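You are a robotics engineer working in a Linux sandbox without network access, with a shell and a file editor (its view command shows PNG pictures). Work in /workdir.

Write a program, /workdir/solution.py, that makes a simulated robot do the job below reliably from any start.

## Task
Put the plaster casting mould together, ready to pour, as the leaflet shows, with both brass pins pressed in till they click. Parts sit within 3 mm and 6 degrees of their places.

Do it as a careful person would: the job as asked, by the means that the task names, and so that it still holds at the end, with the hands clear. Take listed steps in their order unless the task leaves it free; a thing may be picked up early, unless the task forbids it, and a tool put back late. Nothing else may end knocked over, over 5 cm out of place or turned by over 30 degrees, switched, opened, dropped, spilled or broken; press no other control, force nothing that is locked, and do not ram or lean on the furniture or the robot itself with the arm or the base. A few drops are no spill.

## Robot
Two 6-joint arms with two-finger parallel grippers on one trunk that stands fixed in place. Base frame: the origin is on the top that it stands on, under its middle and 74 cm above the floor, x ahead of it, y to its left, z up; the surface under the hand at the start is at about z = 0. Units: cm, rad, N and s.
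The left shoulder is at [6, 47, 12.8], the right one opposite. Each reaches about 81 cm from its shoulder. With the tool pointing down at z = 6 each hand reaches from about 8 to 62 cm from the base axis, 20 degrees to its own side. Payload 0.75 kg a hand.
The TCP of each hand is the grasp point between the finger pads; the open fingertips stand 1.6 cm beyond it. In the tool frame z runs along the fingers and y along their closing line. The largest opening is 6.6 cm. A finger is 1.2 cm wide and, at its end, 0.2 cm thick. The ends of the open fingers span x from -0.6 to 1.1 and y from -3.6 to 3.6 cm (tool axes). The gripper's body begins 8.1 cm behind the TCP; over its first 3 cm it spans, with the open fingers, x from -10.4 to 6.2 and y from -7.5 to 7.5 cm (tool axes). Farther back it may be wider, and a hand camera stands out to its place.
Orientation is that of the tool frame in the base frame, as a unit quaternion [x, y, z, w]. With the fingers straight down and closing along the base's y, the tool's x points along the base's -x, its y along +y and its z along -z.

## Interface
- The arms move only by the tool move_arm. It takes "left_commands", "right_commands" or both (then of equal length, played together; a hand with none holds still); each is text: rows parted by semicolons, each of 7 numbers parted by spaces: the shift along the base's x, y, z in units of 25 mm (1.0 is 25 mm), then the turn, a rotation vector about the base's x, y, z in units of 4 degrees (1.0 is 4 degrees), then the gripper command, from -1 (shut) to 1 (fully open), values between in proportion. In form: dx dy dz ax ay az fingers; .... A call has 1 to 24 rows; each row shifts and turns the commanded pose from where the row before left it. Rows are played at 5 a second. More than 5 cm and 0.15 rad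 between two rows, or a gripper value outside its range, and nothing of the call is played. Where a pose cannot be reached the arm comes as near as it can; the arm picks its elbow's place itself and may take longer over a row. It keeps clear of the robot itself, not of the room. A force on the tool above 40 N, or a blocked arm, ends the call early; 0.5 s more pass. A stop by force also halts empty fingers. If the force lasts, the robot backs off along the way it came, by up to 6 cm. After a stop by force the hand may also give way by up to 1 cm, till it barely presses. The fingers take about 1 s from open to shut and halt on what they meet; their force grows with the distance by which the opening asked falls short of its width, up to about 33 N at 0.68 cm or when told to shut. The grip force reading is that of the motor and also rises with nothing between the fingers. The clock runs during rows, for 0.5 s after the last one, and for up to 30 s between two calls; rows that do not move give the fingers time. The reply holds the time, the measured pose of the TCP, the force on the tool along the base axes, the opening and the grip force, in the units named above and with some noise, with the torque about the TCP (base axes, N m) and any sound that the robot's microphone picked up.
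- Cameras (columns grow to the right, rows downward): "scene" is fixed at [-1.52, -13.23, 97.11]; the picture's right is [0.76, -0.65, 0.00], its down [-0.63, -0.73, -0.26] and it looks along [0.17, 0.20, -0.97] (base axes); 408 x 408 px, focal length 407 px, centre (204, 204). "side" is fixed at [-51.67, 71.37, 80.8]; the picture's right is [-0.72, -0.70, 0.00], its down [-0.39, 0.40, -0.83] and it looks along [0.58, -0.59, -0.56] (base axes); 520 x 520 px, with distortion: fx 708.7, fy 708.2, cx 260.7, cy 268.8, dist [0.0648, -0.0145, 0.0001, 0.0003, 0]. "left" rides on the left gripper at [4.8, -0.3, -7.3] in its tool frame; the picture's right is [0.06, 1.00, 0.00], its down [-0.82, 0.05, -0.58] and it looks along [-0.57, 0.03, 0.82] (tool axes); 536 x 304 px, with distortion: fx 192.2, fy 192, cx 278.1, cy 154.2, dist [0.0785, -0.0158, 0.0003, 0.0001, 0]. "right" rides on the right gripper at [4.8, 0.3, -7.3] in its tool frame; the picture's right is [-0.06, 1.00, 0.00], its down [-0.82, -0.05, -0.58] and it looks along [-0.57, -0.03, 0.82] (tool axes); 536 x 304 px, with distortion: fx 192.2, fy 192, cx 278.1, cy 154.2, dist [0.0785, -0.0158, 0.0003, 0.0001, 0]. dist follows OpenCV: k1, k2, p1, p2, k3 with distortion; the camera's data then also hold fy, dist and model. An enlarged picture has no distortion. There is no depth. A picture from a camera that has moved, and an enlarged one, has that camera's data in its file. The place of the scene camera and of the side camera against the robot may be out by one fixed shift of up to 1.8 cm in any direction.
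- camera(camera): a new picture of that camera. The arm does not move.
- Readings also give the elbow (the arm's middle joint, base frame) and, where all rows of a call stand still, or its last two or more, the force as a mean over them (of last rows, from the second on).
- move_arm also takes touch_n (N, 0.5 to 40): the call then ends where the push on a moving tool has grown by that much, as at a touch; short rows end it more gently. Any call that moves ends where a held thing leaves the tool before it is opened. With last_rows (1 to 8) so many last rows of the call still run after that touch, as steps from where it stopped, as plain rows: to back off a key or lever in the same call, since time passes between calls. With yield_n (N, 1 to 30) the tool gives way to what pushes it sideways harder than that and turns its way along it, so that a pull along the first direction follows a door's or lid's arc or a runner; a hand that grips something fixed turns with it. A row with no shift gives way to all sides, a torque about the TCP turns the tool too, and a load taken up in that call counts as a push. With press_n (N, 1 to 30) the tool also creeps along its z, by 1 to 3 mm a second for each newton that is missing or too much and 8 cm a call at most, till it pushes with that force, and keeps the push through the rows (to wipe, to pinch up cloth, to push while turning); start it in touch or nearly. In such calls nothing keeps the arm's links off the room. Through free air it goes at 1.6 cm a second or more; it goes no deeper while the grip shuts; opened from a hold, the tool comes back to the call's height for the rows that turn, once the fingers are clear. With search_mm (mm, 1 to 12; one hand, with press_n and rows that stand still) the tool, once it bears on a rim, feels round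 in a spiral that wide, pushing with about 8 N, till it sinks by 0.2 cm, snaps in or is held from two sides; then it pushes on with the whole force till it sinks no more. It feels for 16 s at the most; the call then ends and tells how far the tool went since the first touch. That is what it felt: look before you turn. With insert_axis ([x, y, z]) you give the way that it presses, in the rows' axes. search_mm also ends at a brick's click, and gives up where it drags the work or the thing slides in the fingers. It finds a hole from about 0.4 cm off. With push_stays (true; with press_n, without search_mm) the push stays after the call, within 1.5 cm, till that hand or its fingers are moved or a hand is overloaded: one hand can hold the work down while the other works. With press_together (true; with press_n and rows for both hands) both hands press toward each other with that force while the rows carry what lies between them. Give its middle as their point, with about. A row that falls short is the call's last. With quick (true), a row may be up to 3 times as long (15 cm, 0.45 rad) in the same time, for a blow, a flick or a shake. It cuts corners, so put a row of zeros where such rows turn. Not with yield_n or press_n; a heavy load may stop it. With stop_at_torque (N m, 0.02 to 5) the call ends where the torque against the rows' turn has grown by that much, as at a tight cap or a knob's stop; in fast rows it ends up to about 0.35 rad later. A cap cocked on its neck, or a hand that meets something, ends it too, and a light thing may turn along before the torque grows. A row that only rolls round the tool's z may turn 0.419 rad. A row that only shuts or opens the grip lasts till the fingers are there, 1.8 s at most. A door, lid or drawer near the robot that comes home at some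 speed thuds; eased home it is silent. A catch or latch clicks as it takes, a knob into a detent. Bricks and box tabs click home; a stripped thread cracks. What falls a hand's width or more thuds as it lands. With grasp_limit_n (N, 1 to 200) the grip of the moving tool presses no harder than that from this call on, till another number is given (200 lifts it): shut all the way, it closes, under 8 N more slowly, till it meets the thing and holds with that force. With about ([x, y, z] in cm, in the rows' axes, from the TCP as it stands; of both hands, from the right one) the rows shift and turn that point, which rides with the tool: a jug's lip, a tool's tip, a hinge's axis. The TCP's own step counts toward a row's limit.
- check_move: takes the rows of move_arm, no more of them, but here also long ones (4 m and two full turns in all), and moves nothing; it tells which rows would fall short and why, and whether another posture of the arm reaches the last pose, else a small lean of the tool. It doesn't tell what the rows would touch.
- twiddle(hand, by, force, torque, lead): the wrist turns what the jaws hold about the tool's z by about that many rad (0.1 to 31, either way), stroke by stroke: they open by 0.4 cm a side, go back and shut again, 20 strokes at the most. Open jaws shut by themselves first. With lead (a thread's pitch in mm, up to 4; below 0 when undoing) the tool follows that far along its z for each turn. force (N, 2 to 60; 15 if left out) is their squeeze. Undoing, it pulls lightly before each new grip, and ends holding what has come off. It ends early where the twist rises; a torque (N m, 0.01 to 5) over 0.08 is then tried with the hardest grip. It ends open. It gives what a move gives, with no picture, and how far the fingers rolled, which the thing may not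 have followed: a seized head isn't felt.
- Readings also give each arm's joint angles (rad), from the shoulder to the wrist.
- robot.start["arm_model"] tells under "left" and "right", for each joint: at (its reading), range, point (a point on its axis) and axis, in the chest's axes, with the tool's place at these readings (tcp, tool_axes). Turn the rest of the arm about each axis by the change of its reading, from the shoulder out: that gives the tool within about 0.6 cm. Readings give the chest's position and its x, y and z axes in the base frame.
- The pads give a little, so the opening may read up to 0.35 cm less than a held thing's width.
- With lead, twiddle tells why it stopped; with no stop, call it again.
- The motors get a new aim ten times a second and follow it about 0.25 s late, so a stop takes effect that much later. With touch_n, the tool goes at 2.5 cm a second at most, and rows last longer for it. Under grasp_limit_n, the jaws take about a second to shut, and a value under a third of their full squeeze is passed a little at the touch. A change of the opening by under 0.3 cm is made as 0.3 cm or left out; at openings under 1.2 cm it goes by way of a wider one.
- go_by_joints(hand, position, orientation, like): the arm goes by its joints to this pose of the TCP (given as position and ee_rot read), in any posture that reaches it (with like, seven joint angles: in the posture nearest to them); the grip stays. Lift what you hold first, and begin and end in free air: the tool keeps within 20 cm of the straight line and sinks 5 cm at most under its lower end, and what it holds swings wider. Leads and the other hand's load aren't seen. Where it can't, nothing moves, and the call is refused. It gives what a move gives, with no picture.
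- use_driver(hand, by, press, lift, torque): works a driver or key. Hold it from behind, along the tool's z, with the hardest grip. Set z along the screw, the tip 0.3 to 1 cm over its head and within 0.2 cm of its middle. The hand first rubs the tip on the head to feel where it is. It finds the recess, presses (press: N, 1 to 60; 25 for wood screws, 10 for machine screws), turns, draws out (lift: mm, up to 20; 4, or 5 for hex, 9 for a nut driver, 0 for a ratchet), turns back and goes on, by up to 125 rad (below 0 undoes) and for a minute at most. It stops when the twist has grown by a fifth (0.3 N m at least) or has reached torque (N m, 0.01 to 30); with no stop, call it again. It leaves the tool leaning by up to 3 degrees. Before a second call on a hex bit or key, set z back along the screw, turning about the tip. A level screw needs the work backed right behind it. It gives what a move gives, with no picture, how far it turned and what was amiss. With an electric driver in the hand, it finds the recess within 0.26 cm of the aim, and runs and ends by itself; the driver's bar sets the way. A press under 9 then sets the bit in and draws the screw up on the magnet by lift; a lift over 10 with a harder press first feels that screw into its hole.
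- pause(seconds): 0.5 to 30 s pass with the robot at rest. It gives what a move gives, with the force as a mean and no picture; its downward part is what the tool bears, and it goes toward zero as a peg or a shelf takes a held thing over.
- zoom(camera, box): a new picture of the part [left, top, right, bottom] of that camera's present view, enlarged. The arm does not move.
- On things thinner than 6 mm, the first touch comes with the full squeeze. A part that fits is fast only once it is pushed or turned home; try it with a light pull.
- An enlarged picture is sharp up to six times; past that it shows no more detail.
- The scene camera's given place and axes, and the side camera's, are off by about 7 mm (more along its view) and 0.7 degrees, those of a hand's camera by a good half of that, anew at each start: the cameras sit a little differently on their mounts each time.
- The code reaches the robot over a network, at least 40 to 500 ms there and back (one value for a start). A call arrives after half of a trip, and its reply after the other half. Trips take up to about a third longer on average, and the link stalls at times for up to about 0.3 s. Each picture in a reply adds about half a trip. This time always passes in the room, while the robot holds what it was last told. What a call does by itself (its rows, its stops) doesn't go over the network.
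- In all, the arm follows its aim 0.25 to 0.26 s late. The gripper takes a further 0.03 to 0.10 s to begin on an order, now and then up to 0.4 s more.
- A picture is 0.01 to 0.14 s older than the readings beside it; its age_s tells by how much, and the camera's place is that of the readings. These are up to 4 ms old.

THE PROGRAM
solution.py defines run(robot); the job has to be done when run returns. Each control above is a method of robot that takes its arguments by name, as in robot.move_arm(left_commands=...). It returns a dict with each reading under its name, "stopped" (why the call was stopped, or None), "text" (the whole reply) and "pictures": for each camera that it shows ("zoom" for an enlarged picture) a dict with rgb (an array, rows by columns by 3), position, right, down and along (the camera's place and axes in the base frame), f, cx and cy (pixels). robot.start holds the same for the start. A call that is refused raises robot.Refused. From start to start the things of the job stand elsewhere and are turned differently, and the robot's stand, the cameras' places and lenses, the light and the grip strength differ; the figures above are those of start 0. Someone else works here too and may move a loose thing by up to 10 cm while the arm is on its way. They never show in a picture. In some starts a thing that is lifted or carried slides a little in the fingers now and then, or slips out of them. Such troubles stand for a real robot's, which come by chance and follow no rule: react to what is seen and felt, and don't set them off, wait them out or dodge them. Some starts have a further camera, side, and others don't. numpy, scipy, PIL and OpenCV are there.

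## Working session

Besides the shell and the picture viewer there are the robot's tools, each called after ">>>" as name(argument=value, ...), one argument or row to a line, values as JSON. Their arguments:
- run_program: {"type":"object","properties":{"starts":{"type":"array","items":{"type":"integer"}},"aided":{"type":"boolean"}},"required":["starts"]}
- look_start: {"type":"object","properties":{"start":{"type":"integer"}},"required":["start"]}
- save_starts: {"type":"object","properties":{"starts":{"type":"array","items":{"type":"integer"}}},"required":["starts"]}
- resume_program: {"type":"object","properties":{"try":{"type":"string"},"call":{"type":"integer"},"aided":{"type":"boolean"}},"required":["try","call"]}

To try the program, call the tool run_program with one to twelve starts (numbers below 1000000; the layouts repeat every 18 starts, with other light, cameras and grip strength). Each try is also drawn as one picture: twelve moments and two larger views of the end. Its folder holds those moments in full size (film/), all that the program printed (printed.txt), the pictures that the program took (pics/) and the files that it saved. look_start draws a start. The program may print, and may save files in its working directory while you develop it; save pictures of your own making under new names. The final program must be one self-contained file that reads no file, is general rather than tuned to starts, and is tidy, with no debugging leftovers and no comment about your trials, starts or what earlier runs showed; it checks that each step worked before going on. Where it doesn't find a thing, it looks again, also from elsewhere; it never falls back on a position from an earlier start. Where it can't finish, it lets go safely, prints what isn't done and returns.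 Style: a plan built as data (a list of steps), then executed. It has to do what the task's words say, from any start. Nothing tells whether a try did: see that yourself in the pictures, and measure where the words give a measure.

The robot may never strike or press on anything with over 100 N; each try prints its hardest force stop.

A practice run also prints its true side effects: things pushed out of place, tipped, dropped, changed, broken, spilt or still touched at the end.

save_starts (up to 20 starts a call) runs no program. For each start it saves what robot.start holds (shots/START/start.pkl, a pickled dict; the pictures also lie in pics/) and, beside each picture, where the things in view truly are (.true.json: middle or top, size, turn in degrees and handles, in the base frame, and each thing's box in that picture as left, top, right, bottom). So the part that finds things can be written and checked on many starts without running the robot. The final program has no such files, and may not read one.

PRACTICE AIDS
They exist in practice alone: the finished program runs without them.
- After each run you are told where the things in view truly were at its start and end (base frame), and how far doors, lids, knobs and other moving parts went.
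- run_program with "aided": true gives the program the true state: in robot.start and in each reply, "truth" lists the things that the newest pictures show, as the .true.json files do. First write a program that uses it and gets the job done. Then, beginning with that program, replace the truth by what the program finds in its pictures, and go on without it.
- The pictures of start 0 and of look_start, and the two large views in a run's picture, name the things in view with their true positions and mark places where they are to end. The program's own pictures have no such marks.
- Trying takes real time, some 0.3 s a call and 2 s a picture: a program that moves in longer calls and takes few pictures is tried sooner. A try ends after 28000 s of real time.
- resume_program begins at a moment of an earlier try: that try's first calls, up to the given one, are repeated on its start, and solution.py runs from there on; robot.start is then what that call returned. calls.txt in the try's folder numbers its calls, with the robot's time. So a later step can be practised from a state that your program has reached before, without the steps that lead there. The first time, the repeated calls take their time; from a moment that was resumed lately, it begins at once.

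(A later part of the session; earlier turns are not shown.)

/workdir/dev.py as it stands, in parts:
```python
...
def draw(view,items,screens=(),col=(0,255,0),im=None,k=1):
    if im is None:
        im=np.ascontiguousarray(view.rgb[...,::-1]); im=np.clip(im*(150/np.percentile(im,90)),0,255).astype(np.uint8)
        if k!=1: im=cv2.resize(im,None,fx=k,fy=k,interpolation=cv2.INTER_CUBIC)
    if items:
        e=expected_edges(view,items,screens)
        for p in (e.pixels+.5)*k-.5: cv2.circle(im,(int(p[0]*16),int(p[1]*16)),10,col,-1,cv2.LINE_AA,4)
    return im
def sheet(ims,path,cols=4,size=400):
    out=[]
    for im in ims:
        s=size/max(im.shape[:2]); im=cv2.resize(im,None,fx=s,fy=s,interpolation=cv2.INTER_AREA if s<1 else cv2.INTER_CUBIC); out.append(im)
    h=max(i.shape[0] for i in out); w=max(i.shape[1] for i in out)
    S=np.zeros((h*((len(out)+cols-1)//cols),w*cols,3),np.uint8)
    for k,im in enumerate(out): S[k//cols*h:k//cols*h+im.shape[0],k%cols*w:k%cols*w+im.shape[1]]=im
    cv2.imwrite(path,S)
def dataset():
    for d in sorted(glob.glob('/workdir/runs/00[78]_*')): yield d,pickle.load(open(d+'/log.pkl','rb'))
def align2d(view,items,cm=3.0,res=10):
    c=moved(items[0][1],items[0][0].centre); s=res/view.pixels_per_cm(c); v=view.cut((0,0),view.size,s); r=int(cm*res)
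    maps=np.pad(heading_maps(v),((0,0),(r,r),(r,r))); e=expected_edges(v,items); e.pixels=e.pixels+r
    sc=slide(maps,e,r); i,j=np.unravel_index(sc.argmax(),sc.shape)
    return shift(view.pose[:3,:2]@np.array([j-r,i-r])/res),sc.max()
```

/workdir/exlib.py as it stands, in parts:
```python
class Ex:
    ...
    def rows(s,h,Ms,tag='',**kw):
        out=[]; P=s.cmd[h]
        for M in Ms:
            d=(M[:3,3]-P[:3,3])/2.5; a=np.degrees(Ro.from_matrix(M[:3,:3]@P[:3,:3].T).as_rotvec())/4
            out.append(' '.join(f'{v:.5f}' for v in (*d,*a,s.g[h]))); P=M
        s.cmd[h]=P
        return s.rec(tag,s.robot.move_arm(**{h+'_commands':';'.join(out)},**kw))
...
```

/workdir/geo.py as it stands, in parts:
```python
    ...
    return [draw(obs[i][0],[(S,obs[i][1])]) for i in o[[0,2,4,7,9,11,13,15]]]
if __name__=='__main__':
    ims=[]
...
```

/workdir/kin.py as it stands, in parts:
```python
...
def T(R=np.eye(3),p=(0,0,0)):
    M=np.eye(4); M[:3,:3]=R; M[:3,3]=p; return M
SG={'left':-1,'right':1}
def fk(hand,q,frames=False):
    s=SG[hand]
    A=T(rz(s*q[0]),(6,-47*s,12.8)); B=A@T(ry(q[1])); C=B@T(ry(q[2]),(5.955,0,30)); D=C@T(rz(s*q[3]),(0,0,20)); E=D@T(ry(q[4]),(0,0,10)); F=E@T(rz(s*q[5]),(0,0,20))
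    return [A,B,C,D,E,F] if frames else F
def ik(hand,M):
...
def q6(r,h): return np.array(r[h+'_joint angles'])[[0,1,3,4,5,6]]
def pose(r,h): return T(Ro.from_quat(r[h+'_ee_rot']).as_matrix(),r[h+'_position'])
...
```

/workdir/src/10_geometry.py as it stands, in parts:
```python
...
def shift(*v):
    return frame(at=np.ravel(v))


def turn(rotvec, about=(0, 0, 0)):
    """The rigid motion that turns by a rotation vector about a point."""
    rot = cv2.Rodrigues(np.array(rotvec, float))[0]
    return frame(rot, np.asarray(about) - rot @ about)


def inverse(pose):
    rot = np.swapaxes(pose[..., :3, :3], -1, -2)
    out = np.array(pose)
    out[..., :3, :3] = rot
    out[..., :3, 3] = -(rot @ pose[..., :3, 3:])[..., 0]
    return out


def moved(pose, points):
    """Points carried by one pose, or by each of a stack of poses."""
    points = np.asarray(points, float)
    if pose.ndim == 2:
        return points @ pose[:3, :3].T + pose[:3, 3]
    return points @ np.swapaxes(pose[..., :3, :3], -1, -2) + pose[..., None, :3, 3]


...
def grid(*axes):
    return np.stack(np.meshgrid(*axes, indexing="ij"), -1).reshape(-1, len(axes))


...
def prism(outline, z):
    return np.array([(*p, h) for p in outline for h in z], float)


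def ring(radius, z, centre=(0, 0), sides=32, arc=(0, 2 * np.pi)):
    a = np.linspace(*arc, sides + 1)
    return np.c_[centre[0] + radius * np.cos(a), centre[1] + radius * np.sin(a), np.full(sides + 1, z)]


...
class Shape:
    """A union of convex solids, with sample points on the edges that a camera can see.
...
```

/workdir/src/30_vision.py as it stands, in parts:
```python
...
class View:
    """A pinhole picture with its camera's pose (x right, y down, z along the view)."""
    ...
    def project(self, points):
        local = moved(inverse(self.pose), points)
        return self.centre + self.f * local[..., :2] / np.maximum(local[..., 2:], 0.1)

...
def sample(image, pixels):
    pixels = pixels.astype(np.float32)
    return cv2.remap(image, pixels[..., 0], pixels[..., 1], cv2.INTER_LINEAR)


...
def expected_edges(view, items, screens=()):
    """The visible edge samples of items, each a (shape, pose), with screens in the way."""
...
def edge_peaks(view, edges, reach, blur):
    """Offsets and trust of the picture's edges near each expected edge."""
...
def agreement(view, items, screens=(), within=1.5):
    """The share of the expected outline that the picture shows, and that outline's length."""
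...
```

View /workdir/w/m0.png

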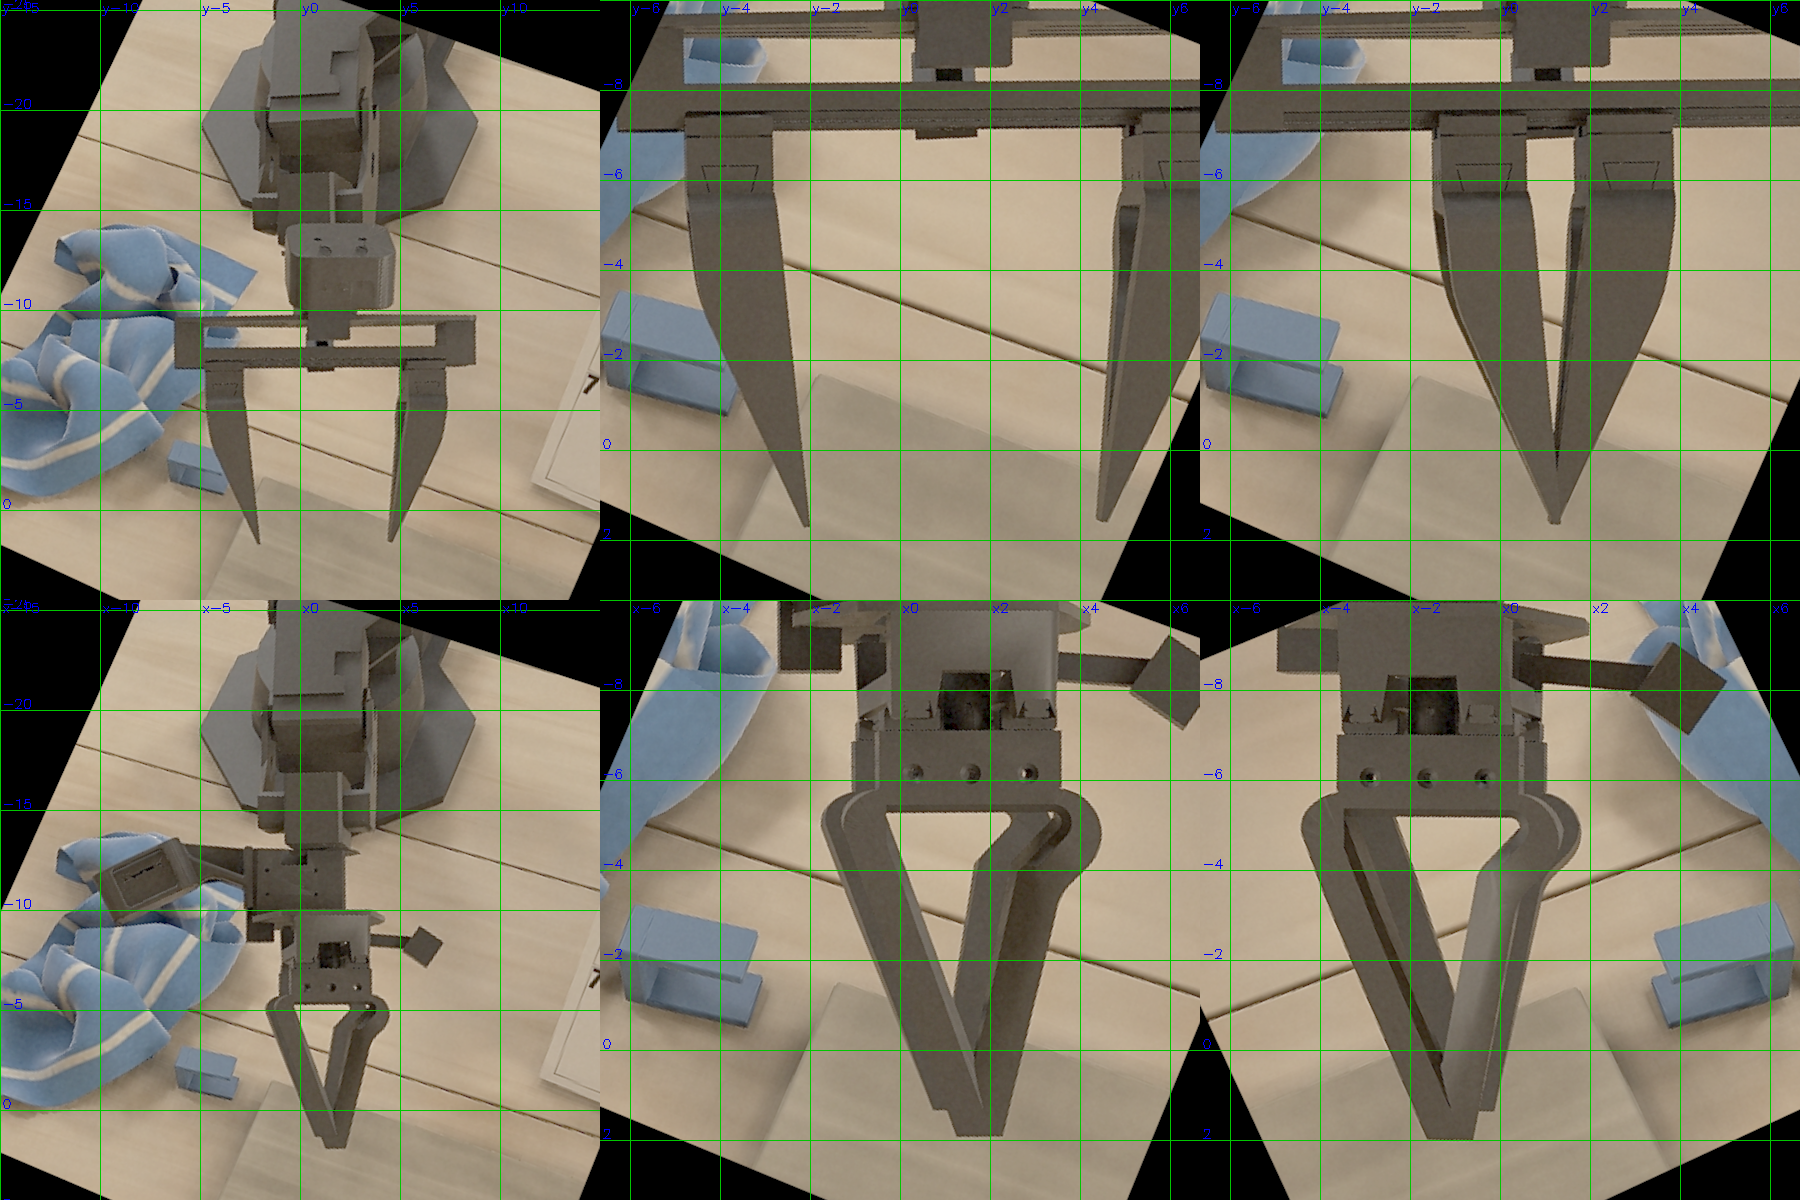

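```bash
cd /workdir && cat > t4.py <<'E'
from dev import *
import kin
def jac(h,q):
    F=kin.fk(h,q,True); s=kin.SG[h]; p=F[5][:3,3]
    ax=[F[0][:3,2]*s,F[1][:3,1],F[2][:3,1],F[3][:3,2]*s,F[4][:3,1],F[5][:3,2]*s]
    return np.array([np.r_[np.cross(a,p-f[:3,3])/100,a] for a,f in zip(ax,F)]).T
for d in ('runs/010_start7','runs/004_start3'):
  L=pickle.load(open(d+'/log.pkl','rb'))
  for h in kin.SG:
    E=[];Tq=[]
    for t,c,r in L:
        if h+'_mean force' not in r: continue
        qc=kin.ik(h,c[h]); 
        if qc is None: continue
        q=kin.q6(r,h); e=qc-q
        if np.abs(e).max()>.1: continue
        E.append(e); Tq.append(jac(h,q).T@np.r_[r[h+'_mean force'],r[h+'_torque']])
    E=np.array(E);Tq=np.array(Tq)
    if len(E)<10: continue
    print(d,h,len(E))
    for j in range(6):
        a=np.polyfit(E[:,j],Tq[:,j],1); print(j,'k',-a[0].round(1),'b',a[1].round(2),'res',np.std(Tq[:,j]-np.polyval(a,E[:,j])).round(2),'e',np.percentile(E[:,j]*1e3,[2,25,50,75,98]),'tq',np.percentile(Tq[:,j],[2,25,50,75,98]))
L=pickle.load(open('runs/010_start7/log.pkl','rb'))
ims=[draw(View.of(r['pictures']['right']),[]) for t,c,r in L if t in('fing','pressed')]
print([r['right_gripper_width'] for t,c,r in L if t=='pose'])
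sheet(ims[:6],'w/m0.png',2,800)
E
rm -f w/m0.png; python3 t4.py
```

```text
runs/010_start7 left 42
0 k 16.0 b 0.31 res 0.06 e [15.64 18.   18.   19.   19.  ] tq [-0.1  -0.02  0.02  0.07  0.13]
1 k -6.8 b 0.1 res 0.09 e [-21.54 -15.5  -14.   -12.   -12.  ] tq [-0.18 -0.04  0.    0.08  0.15]
2 k 269.2 b 6.38 res 0.11 e [24.   24.   24.   24.   29.36] tq [-1.53 -0.24 -0.09 -0.05  0.09]
3 k -60.6 b 1.47 res 0.03 e [-24. -24. -24. -24. -23.] tq [-0.05 -0.01  0.02  0.05  0.09]
4 k -309.2 b 8.29 res 0.14 e [-29. -27. -27. -27. -27.] tq [-0.99 -0.21 -0.07 -0.03  0.05]
5 k 12.3 b 0.24 res 0.02 e [13.82 16.   18.   18.   18.  ] tq [-0.02  0.01  0.03  0.05  0.1 ]
runs/010_start7 right 40
0 k -6.3 b 0.01 res 0.21 e [-5.73  2.62  3.4   5.4  10.27] tq [-0.39 -0.09  0.06  0.17  0.4 ]
1 k 157.2 b -0.26 res 1.21 e [-14.67 -10.37   4.38  12.05  45.53] tq [-9.53 -1.05  0.29  0.7   1.38]
2 k 97.8 b -1.48 res 1.27 e [-32.36 -18.87  -7.25  -3.32   7.68] tq [-4.11 -1.21 -0.73  0.83  2.15]
3 k 1.4 b -0.01 res 0.07 e [-69.19 -21.61 -15.42 -12.61  85.81] tq [-0.13 -0.06 -0.01  0.08  0.16]
4 k -1.5 b 0.14 res 0.65 e [-43.06  -6.75   1.26   4.4   12.4 ] tq [-0.78 -0.22 -0.01  0.42  1.54]
5 k -0.6 b -0.03 res 0.06 e [-84.96  13.25  18.04  21.02  66.44] tq [-0.09 -0.06 -0.04  0.04  0.11]
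runs/004_start3 left 23
0 k 5.5 b -0.08 res 0.15 e [-4.22 -3.1  -1.1  -0.1  28.91] tq [-0.34 -0.16 -0.11 -0.04  0.28]
1 k -5.1 b 0.07 res 0.08 e [-34.53  -2.71  -1.     0.29   4.96] tq [-0.2   0.02  0.07  0.1   0.2 ]
2 k 57.7 b 0.03 res 0.3 e [-12.72   6.83   6.83   8.83  34.82] tq [-1.93 -0.75 -0.3  -0.19  1.1 ]
3 k 1.5 b -0.09 res 0.06 e [-47.1   2.    3.    3.    3. ] tq [-0.2  -0.12 -0.09 -0.05  0.03]
4 k -25.6 b -0.14 res 0.34 e [-41.7   -5.53  -5.53  -5.53   0.91] tq [-1.36 -0.54 -0.26 -0.17  0.66]
5 k 1.3 b -0.04 res 0.03 e [-55.7   -1.1   -0.1   -0.1    2.54] tq [-0.09 -0.05 -0.04 -0.02  0.07]
[6.59, 0.0, 0.0, 6.59, 6.59, 6.59, 6.59, 3.29, 1.3, 0.0]
```

```bash
cd /workdir
cat ex3.py; python3 - <<'E'
from dev import *
for d,L in dataset():
    if d.endswith('start22'):
        print([ (t if isinstance(t,str) else t[0]) for t,c,r in L][:30])
s=pickle.load(open('shots/4/start.pkl','rb'))
for t in s['truth']: print(t)
E
```

```text
def run(robot):
    e=Ex(robot)
    try:
        for h in SG:
            q0=ik(h,e.cmd[h]); q1=np.array([-0.45,0.0,1.45,0,1.69,-0.45])
            n=int(np.abs(q1-q0).max()/0.08)+1
            e.rows(h,[fk(h,q0+(q1-q0)*k/n) for k in range(1,n+1)],'park')
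        p=e.shot('scene','scene'); things=robot.start['truth']
        b=[t for t in things if t['name']=='mould ware board'][0]
        R=rz(np.radians(b['yaw']))
        X=np.array([[x,y,z] for x in(-44,44) for y in(-22,21) for z in (0,6)])@R.T+[*b['centre'][:2],0]
        uv=proj(p,X); lo=np.maximum(uv.min(0),0); hi=np.minimum(uv.max(0),408)
        dist=np.linalg.norm(p['position']-b['centre']); side=int(408*0.1*p['f']/dist)
        n=np.ceil((hi-lo)/side).astype(int)
        for y in np.linspace(lo[1],hi[1]-side,n[1]):
            for x in np.linspace(lo[0],hi[0]-side,n[0]):
                x,y=max(int(x),0),max(int(y),0); e.shot('scene','tile',[x,y,x+side,y+side])
        for cam in ('scene','side'):
            if cam not in robot.start['pictures']: continue
            if cam=='side': p=e.shot('side','side')
            W=p['rgb'].shape[1]
            for t in things:
                if t['name'] in ('mould foot','mould half','seam clamp','plaster collar','slip funnel','locating pin'):
                    u=proj(p,t['centre']); d=np.linalg.norm(p['position']-t['centre'])
                    s=max(W/6,(np.linalg.norm(t['size'])+3)*p['f']/d)/2
                    if u.min()<0 or u.max()>W: continue
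                    u=np.clip(u,s,W-s)
                    e.shot(cam,(cam,t),[u[0]-s,u[1]-s,u[0]+s,u[1]+s])
    finally: e.save()
['park', 'park', 'scene', 'tile', 'tile', 'tile', 'tile', 'tile', 'tile', 'tile', 'tile', 'tile', 'scene', 'scene', 'scene', 'scene', 'scene', 'scene', 'scene', 'scene', 'scene', 'side', 'side', 'side', 'side', 'side', 'side', 'side', 'side', 'side']Traceback (most recent call last):
  File "<stdin>", line 6, in <module>
KeyError: 'truth'
```

```bash
cd /workdir && cat > t5.py <<'E'
from dev import *
def mosaic(L,res=10):
    sc=[View.of(r['pictures']['scene']) for t,c,r in L if t=='scene'][0]
    tiles=[View.of(r['pictures']['zoom']) for t,c,r in L if t=='tile']
    k=tiles[0].f/sc.f; m=sc.cut((0,0),sc.size,k)
    for t in tiles:
        s=m.f/t.f; A=np.array([[s,0,m.centre[0]-s*t.centre[0]],[0,s,m.centre[1]-s*t.centre[1]]])
        cv2.warpAffine(t.rgb,A,tuple(m.size),m.rgb,cv2.INTER_LINEAR,cv2.BORDER_TRANSPARENT)
    return m
def top(v,z=0,res=6,x=(-20,85),y=(-65,60)):
    g=grid(np.arange(x[1],x[0],-1/res),np.arange(y[1],y[0],-1/res),[z]); H=len(np.arange(x[1],x[0],-1/res))
    return sample(v.rgb[...,::-1].copy(),v.project(g).reshape(H,-1,2))
if __name__=='__main__':
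    ims=[]
    for d,L in dataset():
        ims.append(top(mosaic(L))); print(d,end=' ')
        if d.endswith('start22'):
            import json
            for t in json.load(open('shots/4/pics/000_scene.true.json')): print(t)
    sheet(ims,'w/m0.png',4,490)
E
rm -f w/m0.png; python3 t5.py
```

```text
/workdir/runs/007_start25 /workdir/runs/008_start12 /workdir/runs/008_start13 /workdir/runs/008_start17 /workdir/runs/008_start18 /workdir/runs/008_start19 /workdir/runs/008_start22 time_s
things
/workdir/runs/008_start24 /workdir/runs/008_start27 /workdir/runs/008_start28 /workdir/runs/008_start29 /workdir/runs/008_start34 
```

View /workdir/w/m0.png

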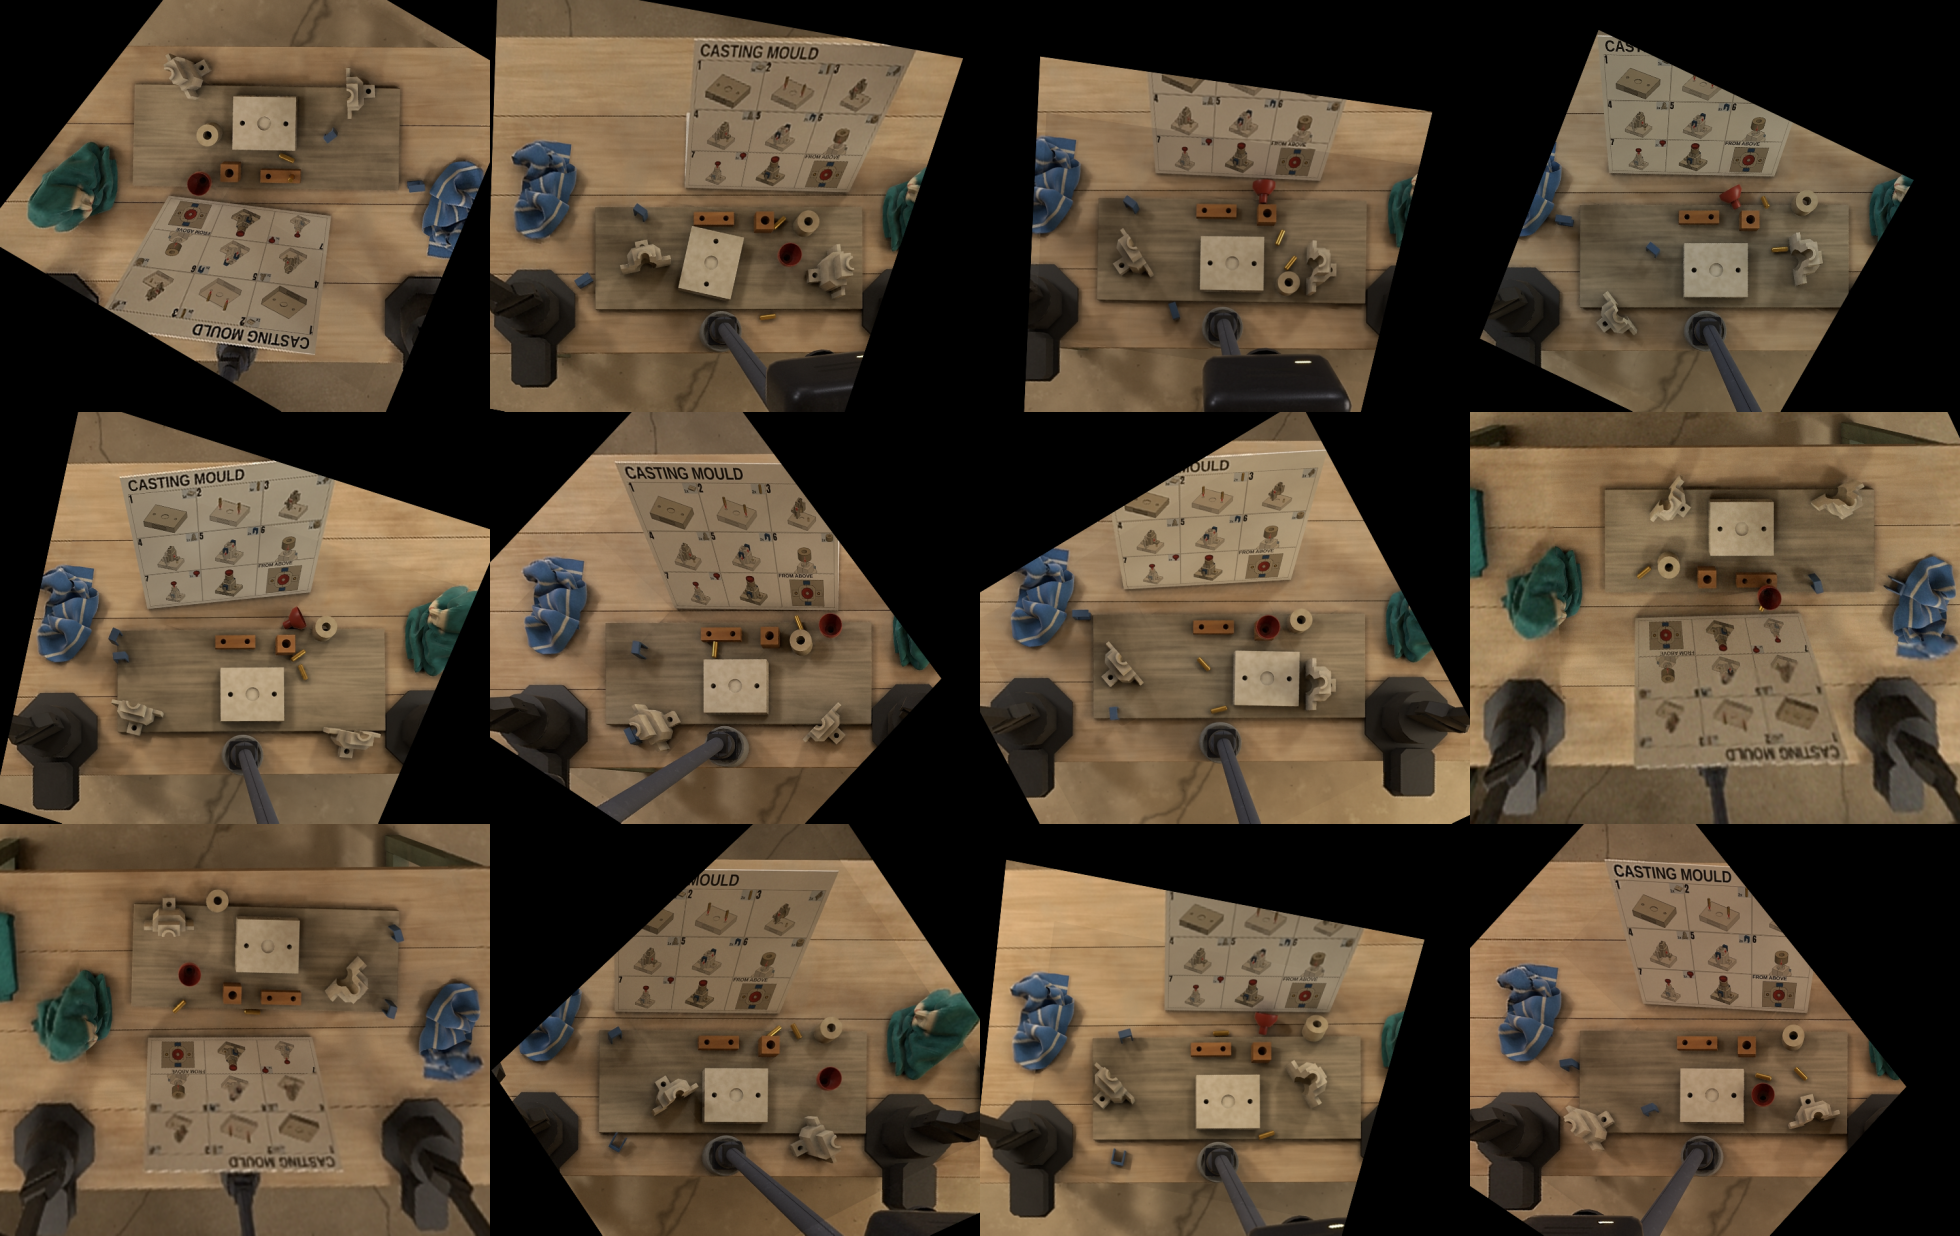

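```bash
cd /workdir && python3 - <<'E'
import json
for t in json.load(open('shots/4/pics/000_scene.true.json'))['things']: print(str(t)[:330])
E
```

```text
{'name': 'mould foot', 'centre': [15.6, -11.3, 2.6], 'size': [15.6, 13.2, 2.8], 'yaw': -91.0, 'tilt': 0, 'foot_top_z': [1.2, 4.0], 'box': [262, 143, 341, 210]}
{'name': 'mould half', 'centre': [14.0, -25.0, 6.3], 'size': [7.0, 12.3, 10.2], 'yaw': -90.0, 'tilt': 0, 'foot_top_z': [1.2, 11.4], 'box': [334, 144, 373, 199]}
{'name': 'seam clamp', 'centre': [7.2, 25.9, 3.2], 'size': [3.1, 1.8, 4.0], 'yaw': -175.0, 'tilt': 0, 'foot_top_z': [1.2, 5.2], 'box': [148, 233, 160, 251]}
{'name': 'mould half', 'centre': [17.3, 25.5, 6.3], 'size': [7.0, 12.3, 10.2], 'yaw': 130.0, 'tilt': 0, 'foot_top_z': [1.2, 11.4], 'box': [133, 170, 178, 217]}
{'name': 'seam clamp', 'centre': [31.8, 34.2, 1.6], 'size': [3.1, 1.8, 4.0], 'yaw': -4.0, 'tilt': 90, 'foot_top_z': [0.0, 3.1], 'box': [93, 147, 113, 161]}
{'name': 'plaster collar', 'centre': [29.7, -19.5, 2.8], 'size': [5.4, 5.4, 3.2], 'yaw': -96.0, 'tilt': 0, 'foot_top_z': [1.2, 4.4], 'box': [305, 104, 330, 130]}
{'name': 'slip funnel', 'centre': [27.5, -11.0, 4.2], 'size': [5.6, 5.3, 4.8], 'yaw': -90.0, 'tilt': 0, 'foot_top_z': [1.8, 6.6], 'box': [277, 114, 301, 138]}
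{'name': 'locating pin', 'centre': [19.4, 3.9, 1.8], 'size': [1.2, 1.2, 4.0], 'yaw': 138.0, 'tilt': 90, 'foot_top_z': [1.2, 2.4], 'box': [227, 169, 243, 182]}
{'name': 'locating pin', 'centre': [8.1, 0.2, 1.8], 'size': [1.2, 1.2, 4.0], 'yaw': -167.0, 'tilt': 90, 'foot_top_z': [1.2, 2.4], 'box': [253, 211, 270, 222]}
{'name': 'mould ware board', 'centre': [19.0, -2.5, 1.9], 'size': [68.0, 26.0, 3.8], 'yaw': -90.0, 'tilt': 0, 'foot_top_z': [0.0, 3.8], 'box': [115, 100, 408, 254]}
{'name': 'mould leaflet', 'centre': [49.2, 3.4, 13.3], 'size': [42.0, 19.3, 26.5], 'yaw': -87.0, 'tilt': 0, 'foot_top_z': [0.0, 26.5], 'box': [106, 0, 298, 123]}
{'name': 'blue towel', 'centre': [37.7, 44.1, 1.9], 'corners': [[26.1, 51.4, 0.5], [27.3, 41.0, 1.1], [48.4, 37.6, 0.2], [44.5, 52.5, 1.2]], 'top_z': 5.9, 'own_corners': [[43.4, 52.3, 0.1], [48.4, 37.6, 0.2], [38.8, 36.6, 2.9], [26.3, 48.1, 0.1]], 'lies_open': 0.25, 'box': [32, 100, 91, 195]}
```

```bash
cd /workdir && cat geo.py | head -120
```

```text
from dev import *
def half(g):
    b,c,bh=g['b'],g['c'],g['bh']; by=g['by']
    prof=[(g['r0'],0),(g['r1'],g['z1']),(g['r2'],g['z2']),(g['r3'],g['z3']),(g['ri'],g['z4']),(g['ri'],10.2)]
    pr=np.array(prof)
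    arc=dict(sides=16,arc=(-np.pi/2,np.pi/2))
    lines=[(np.array([(0,s*r,z) for r,z in prof]),-X) for s in(-1,1)]+[(ring(g['ri'],10.2,**arc),Z),(ring(g['hr'],g['lh'],(g['hx'],0),sides=16),Z)]
    return Shape([prism([(0,-by),(b-c,-by),(b,c-by),(b,by-c),(b-c,by),(0,by)],(0,bh)),box((0,g['nx']),(-g['ny'],g['ny']),(bh,g['nh'])),
        lathe([(g['sr'],g['nh']),(g['sr'],10.2-g['sc']),(g['sr']-g['sc'],10.2)],**arc),box((b,g['lx']),(-g['ly'],g['ly']),(0,g['lh'])),
        *[np.vstack([box((0,g['ft']),(s*by,s*g['fy']),(0,g['fh']-g['fc'])),box((0,g['ft']-g['fd']),(s*by,s*g['fy']),(g['fh'],))]) for s in(-1,1)]],
        lines,lambda p:np.hypot(p[:,0],p[:,1])<np.interp(p[:,2],pr[:,1],pr[:,0])-.01,step=.35)
def foot(g):
    return Shape([box((-g['x'],g['x']),(-g['y'],g['y']),(0,g['h']))],[(ring(g['hr'],g['h'],(s*g['hx'],0),sides=16),Z) for s in(-1,1)]+[(ring(g['rr'],g['h']),Z)],step=.4)
def collar(g): return Shape([lathe([(g['r'],0),(g['r'],g['h'])])],[(ring(g['ri'],g['h']),Z)])
def funnel(g): return Shape([lathe([(g['sr'],0),(g['sr'],g['sh'])],sides=24),lathe([(g['r1'],g['sh']),(g['r2'],g['z2']),(g['r3'],g['h'])])],step=.2)
def clamp(g):
    w,t,d,h,bh=g['w'],g['t'],g['d'],g['h'],g['bh']
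    return Shape([box((-w,w),(-d,d),(h-bh,h))]+[box((s*w,s*(w-t)),(-d,d),(0,h-bh)) for s in(-1,1)],step=.2)
def pin(g): return Shape([lathe([(g['r']-g['c'],0),(g['r'],g['c']),(g['r'],g['h']-g['c']),(g['r']-g['c'],g['h'])],sides=24)],step=.15)
G={'mould half':(half,dict(b=3.9,by=3.9,c=1.4,bh=6.6,nx=2.5,ny=2.4,nh=9.6,sr=1.6,sc=.15,ri=1.15,lx=7.0,ly=1.5,lh=1.6,hx=5.5,hr=.68,ft=1.0,fy=6.15,fh=5.4,fc=.4,fd=.3,r0=1.7,r1=2.5,z1=1.8,r2=2.4,z2=3.4,r3=1.5,z3=5.2,z4=6.4),(3.5,0,5.1)),
 'mould foot':(foot,dict(x=7.8,y=6.6,h=2.8,hx=5.5,hr=.65,rr=1.7),(0,0,1.4)),
 'plaster collar':(collar,dict(r=2.7,h=3.2,ri=1.1),(0,0,1.6)),
 'slip funnel':(funnel,dict(sr=.9,sh=2.0,r1=1.4,r2=2.7,z2=3.9,r3=2.75,h=4.8),(0,0,2.4)),
 'seam clamp':(clamp,dict(w=1.55,t=.4,d=.9,h=4.0,bh=.6),(0,0,2)),
 'locating pin':(pin,dict(r=.6,c=.12,h=4.0),(0,0,2))}
def shapefit(name,fixed=(),iters=4,minag=.4):
    mk,g,c=G[name]; g=dict(g); S=mk(g); obs=[]
    for d,L in dataset():
        for tag,_,r in L:
            if isinstance(tag,tuple) and tag[1]['name']==name:
                t=tag[1]
                if name=='locating pin':
                    if t['tilt']!=90: continue
                    Ps=[shift(t['centre'])@turn(Z*a*DEG)@turn(Y*np.pi/2)@shift(-np.array(c)) for a in range(0,180,10)]
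                elif t['tilt']>1: continue
                else: Ps=[shift(t['centre'])@turn(Z*t['yaw']*DEG)@shift(-np.array(c))]
                v=View.of(r['pictures']['zoom']); (m,sc),P=max(((align2d(v,[(S,P)]),P) for P in Ps),key=lambda a:a[0][1])
                P=m@P; obs.append([v,P])
    keys=[k for k in g if k not in fixed]
    for it,reach in enumerate([8,6,5,4,3,3,2.5,2.5][:iters*2]):
        S=mk(g); rows=[]; rhs=[]; ags=[]
        Sk=[mk({**g,k:g[k]+1e-3}) for k in keys]
        from scipy.spatial import cKDTree
        dP=[]
        for s in Sk:
            dd,ii=cKDTree(np.c_[s.points,s.tangents**2]).query(np.c_[S.points,S.tangents**2]); dP.append((s.points[ii]-S.points)*(dd<.01)[:,None]/1e-3)
        dP=np.stack(dP,-1); tree=cKDTree(S.points)
        for o in obs:
            v,P=o; sp=np.array([.5,.5,.4,.01,.01,.06 if name=='locating pin' else .01])
            ax=v.pose[:3,:3]
            m,_=fit([v],[(S,P)],sp,reaches=(reach*1.3,reach)); P=o[1]=m@P
            ag=agreement(v,[(S,P)],within=max(1.5,reach/2))[0]; ags.append(ag)
            if ag<minag: continue
            e=expected_edges(v,[(S,P)]); idx=tree.query(moved(inverse(P),e.points))[1]
            found,trust=edge_peaks(v,e,reach+1,1.0); near=trust*np.exp(-.5*(found/(reach*.5))**2); tot=near.sum(1); tg=(near*found).sum(1)/(tot+1e-9); w=np.sqrt(tot/(tot+.3)*e.weights/12)
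            local=moved(inverse(v.pose),e.points); pull=np.c_[e.normals,-(e.normals*local[:,:2]).sum(1)/local[:,2]]@v.pose[:3,:3].T*(v.f/local[:,2:])
            Jp=np.c_[pull,np.cross(e.points-moved(P,S.centre),pull)]*sp*w[:,None]; Jg=np.einsum('ni,nik->nk',pull@P[:3,:3],dP[idx])*w[:,None]
            A=np.eye(len(w))-Jp@np.linalg.solve(Jp.T@Jp+np.eye(6),Jp.T); rows.append(A@Jg); rhs.append(A@(tg*w))
        J=np.vstack(rows); b=np.concatenate(rhs); st=np.linalg.solve(J.T@J+np.eye(len(keys))*30,J.T@b)
        for k,s in zip(keys,st): g[k]+=float(s)*1.3
    print(name,len(obs),np.round(np.percentile(ags,[10,50,90]),2),{k:round(v,2) for k,v in g.items()})
    S=mk(g); o=np.argsort(ags)[::-1]
    return [draw(obs[i][0],[(S,obs[i][1])]) for i in o[[0,2,4,7,9,11,13,15]]]
if __name__=='__main__':
    ims=[]
    for n in G: a=shapefit(n,minag=.3); ims+=a if n=='mould half' else a[1:5] if n in('slip funnel','seam clamp') else []
    sheet(ims,'w/m0.png',4,450)
```

```bash
cd /workdir && cat > t6.py <<'E'
from dev import *
ims=[]
for n in (7,9,0,4,24,13):
    s=pickle.load(open(f'shots/{n}/start.pkl','rb'))
    if 'side' in s['pictures']: ims.append(draw(View.of(s['pictures']['side']),[])); print(n)
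for n in (0,4): 
    s=pickle.load(open(f'shots/{n}/start.pkl','rb')); ims.append(draw(View.of(s['pictures']['right']),[]))
sheet(ims[:6],'w/m0.png',3,560)
E
rm -f w/m0.png; python3 t6.py
```

```text
7
9
0
4
24
13
```

View /workdir/w/m0.png

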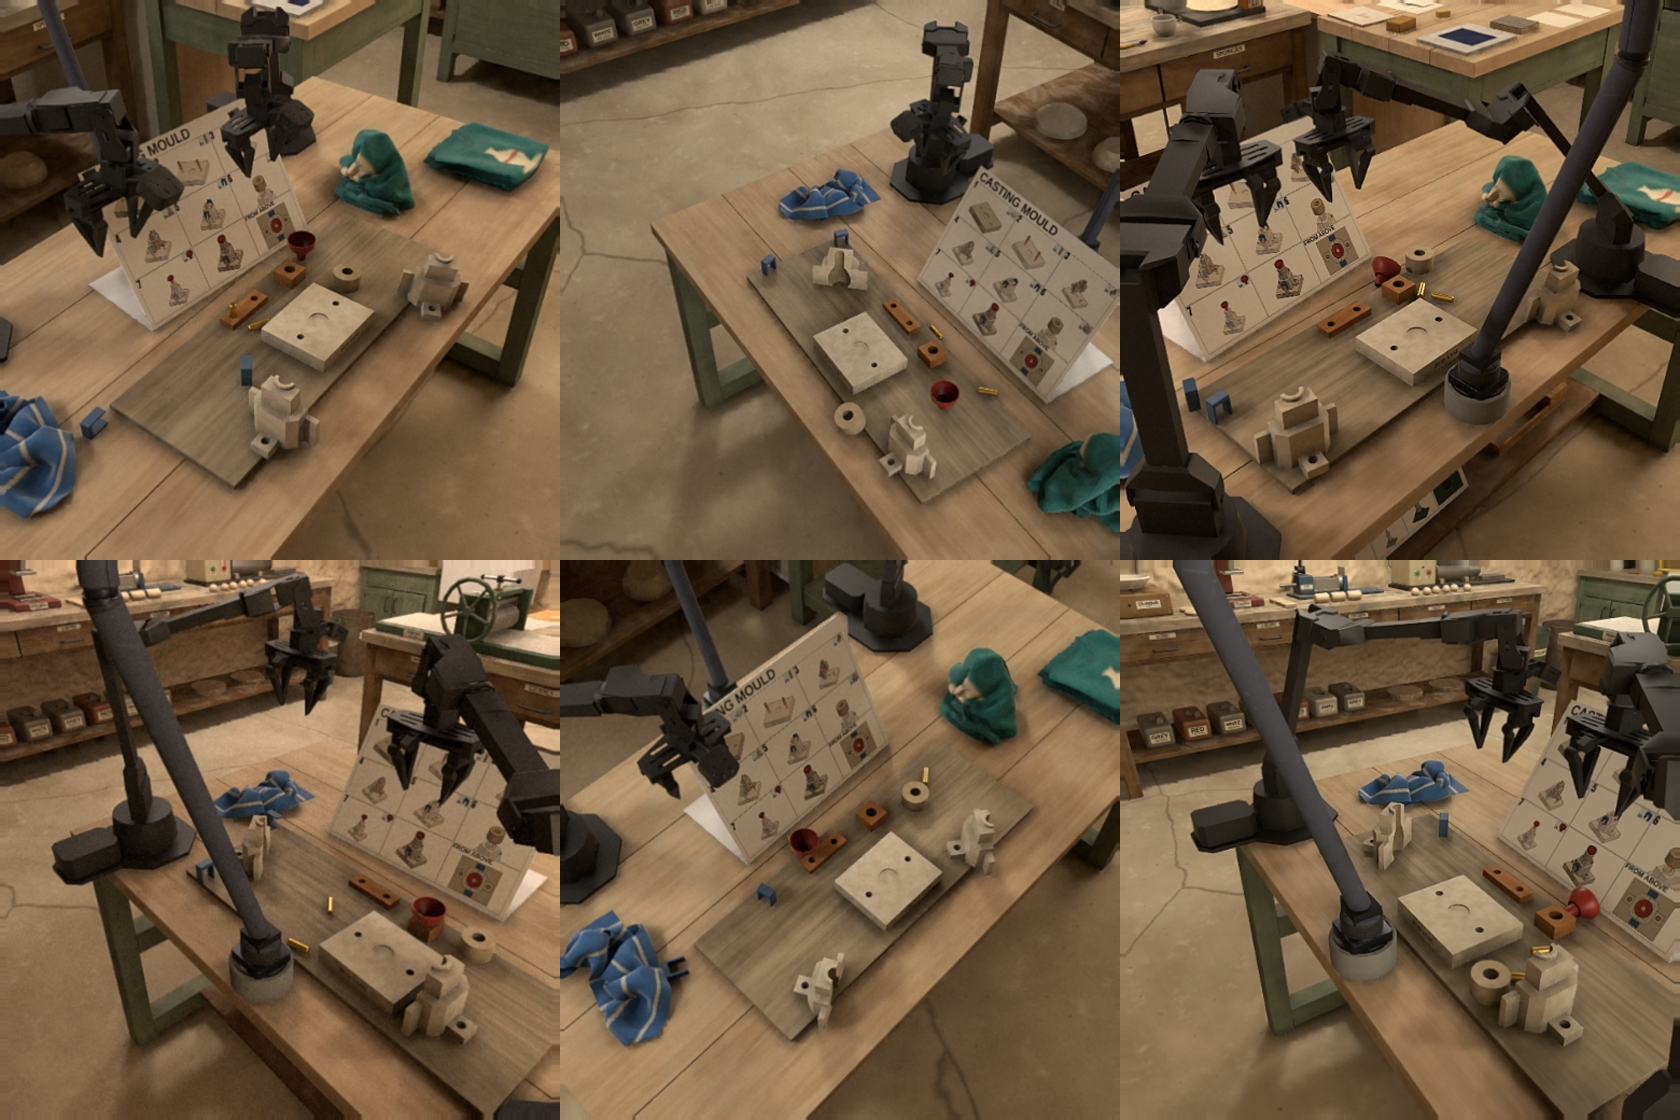

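```bash
cd /workdir && cat > geo2.py <<'E'
from dev import *
from t5 import mosaic
import json
from scipy.spatial import cKDTree
def shapefit(mk,g,obs,fixed=(),reaches=(10,8,6,5,4,3,3,2.5,2.5),sp=(.5,.5,.4,.01,.01,.01),minag=.25,screens=lambda o:()):
    g=dict(g); keys=[k for k in g if k not in fixed]; sp=np.array(sp)
    for reach in reaches:
        S=mk(g); rows=[]; rhs=[]; ags=[]; dP=[]
        for k in keys:
            s=mk({**g,k:g[k]+1e-3}); dd,ii=cKDTree(np.c_[s.points,s.tangents**2]).query(np.c_[S.points,S.tangents**2]); dP.append((s.points[ii]-S.points)*(dd<.01)[:,None]/1e-3)
        dP=np.stack(dP,-1); tree=cKDTree(S.points)
        for o in obs:
            v,P=o[:2]
            m,_=fit([v],[(S,P)],sp,reaches=(reach*1.3,reach),screens=screens(o)); P=o[1]=m@P
            ag=agreement(v,[(S,P)],within=max(1.5,reach/2),screens=screens(o))[0]; ags.append(ag)
            if ag<minag: continue
            e=expected_edges(v,[(S,P)],screens(o)); idx=tree.query(moved(inverse(P),e.points))[1]
            found,trust=edge_peaks(v,e,reach+1,1.0); near=trust*np.exp(-.5*(found/(reach*.5))**2); tot=near.sum(1); tg=(near*found).sum(1)/(tot+1e-9); w=np.sqrt(tot/(tot+.3)*e.weights/12)
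            local=moved(inverse(v.pose),e.points); pull=np.c_[e.normals,-(e.normals*local[:,:2]).sum(1)/local[:,2]]@v.pose[:3,:3].T*(v.f/local[:,2:])
            Jp=np.c_[pull,np.cross(e.points-moved(P,S.centre),pull)]*sp*w[:,None]; Jg=np.einsum('ni,nik->nk',pull@P[:3,:3],dP[idx])*w[:,None]
            A=np.eye(len(w))-Jp@np.linalg.solve(Jp.T@Jp+np.eye(6),Jp.T); rows.append(A@Jg); rhs.append(A@(tg*w))
        J=np.vstack(rows); b=np.concatenate(rhs); st=np.linalg.solve(J.T@J+np.eye(len(keys))*30,J.T@b)
        for k,s in zip(keys,st): g[k]+=float(s)*1.3
    print(len(obs),np.round(np.percentile(ags,[10,50,90]),2),{k:round(v,2) for k,v in g.items()})
    return mk(g),g
def truth(n): return json.load(open(f'/workdir/shots/{n%18}/pics/000_scene.true.json'))['things']
def board(g):
    return Shape([box((-34,34),(-13,13),(0,1.2)),box((g['px']-g['pl'],g['px']+g['pl']),(g['py']-g['pw'],g['py']+g['pw']),(1.2,g['ph'])),box((g['fx']-g['fl'],g['fx']+g['fl']),(g['fy']-g['fl'],g['fy']+g['fl']),(1.2,g['fh']))],
       [(ring(g['pr'],g['ph'],(g['px']+s*g['pd'],g['py']),sides=12),Z) for s in(-1,1)]+[(ring(g['fr'],g['fh'],(g['fx'],g['fy']),sides=12),Z)],step=.6)
def leaf(g):
    return Shape([prism([(0,0)],[0])[:0].tolist()+[(s*g['w'],y,z) for s in(-1,1) for y,z in((-9.65,g['b']),(-9.65+g['t'],g['b']-.2),(g['y'],g['h']),(g['y']+g['t'],g['h']-.2))]],step=1.0)
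if __name__=='__main__':
  ims=[]
  for name,mk,g,c,fx in(('mould ware board',board,dict(px=-4.2,py=8.5,pl=5,pw=1.7,ph=3.0,fx=8.5,fy=8.5,fl=2.2,fh=3.8,pr=.7,pd=2.5,fr=1.1),1.9,('fh',)),('mould leaflet',leaf,dict(w=21,b=.4,t=.3,y=5,h=26.5),13.3,('t',))):
    obs=[]
    for d,L in dataset():
        t=[t for t in truth(int(d.split('start')[1])) if t['name']==name][0]; P=shift(t['centre'])@turn(Z*t['yaw']*DEG)@shift(0,0,-c)
        m=mosaic(L); vs=[m if c<5 else m.cut((0,0),m.size,.4)]+[View.of(r['pictures']['side']) for t,_,r in L if t=='side']
        for v in vs: obs.append([v,align2d(v,[(mk(g),P)],res=5)[0]@P])
    S,g=shapefit(mk,g,obs,fx)
    for v,P in obs[:4]:
        u=v.project(moved(P,S.corners if c>5 else np.vstack(S.solids[1:]))); w=v.cut(u.min(0)-15,u.max(0)+15); ims.append(draw(w,[(S,P)],k=2 if c>5 else 4))
  sheet(ims,'w/m0.png',4,450)
E
rm -f w/m0.png; time python3 geo2.py
```

```text
24 [0.55 0.61 0.7 ] {'px': -3.96, 'py': 9.51, 'pl': 5.0, 'pw': 1.59, 'ph': 2.6, 'fx': 8.57, 'fy': 8.48, 'fl': 2.19, 'fh': 3.8, 'pr': 0.66, 'pd': 3.01, 'fr': 1.08}
24 [0.68 0.79 0.85] {'w': 20.75, 'b': 0.48, 't': 0.3, 'y': 5.41, 'h': 26.24}
real	0m11.288s
user	0m13.788s
sys	0m2.505s
```

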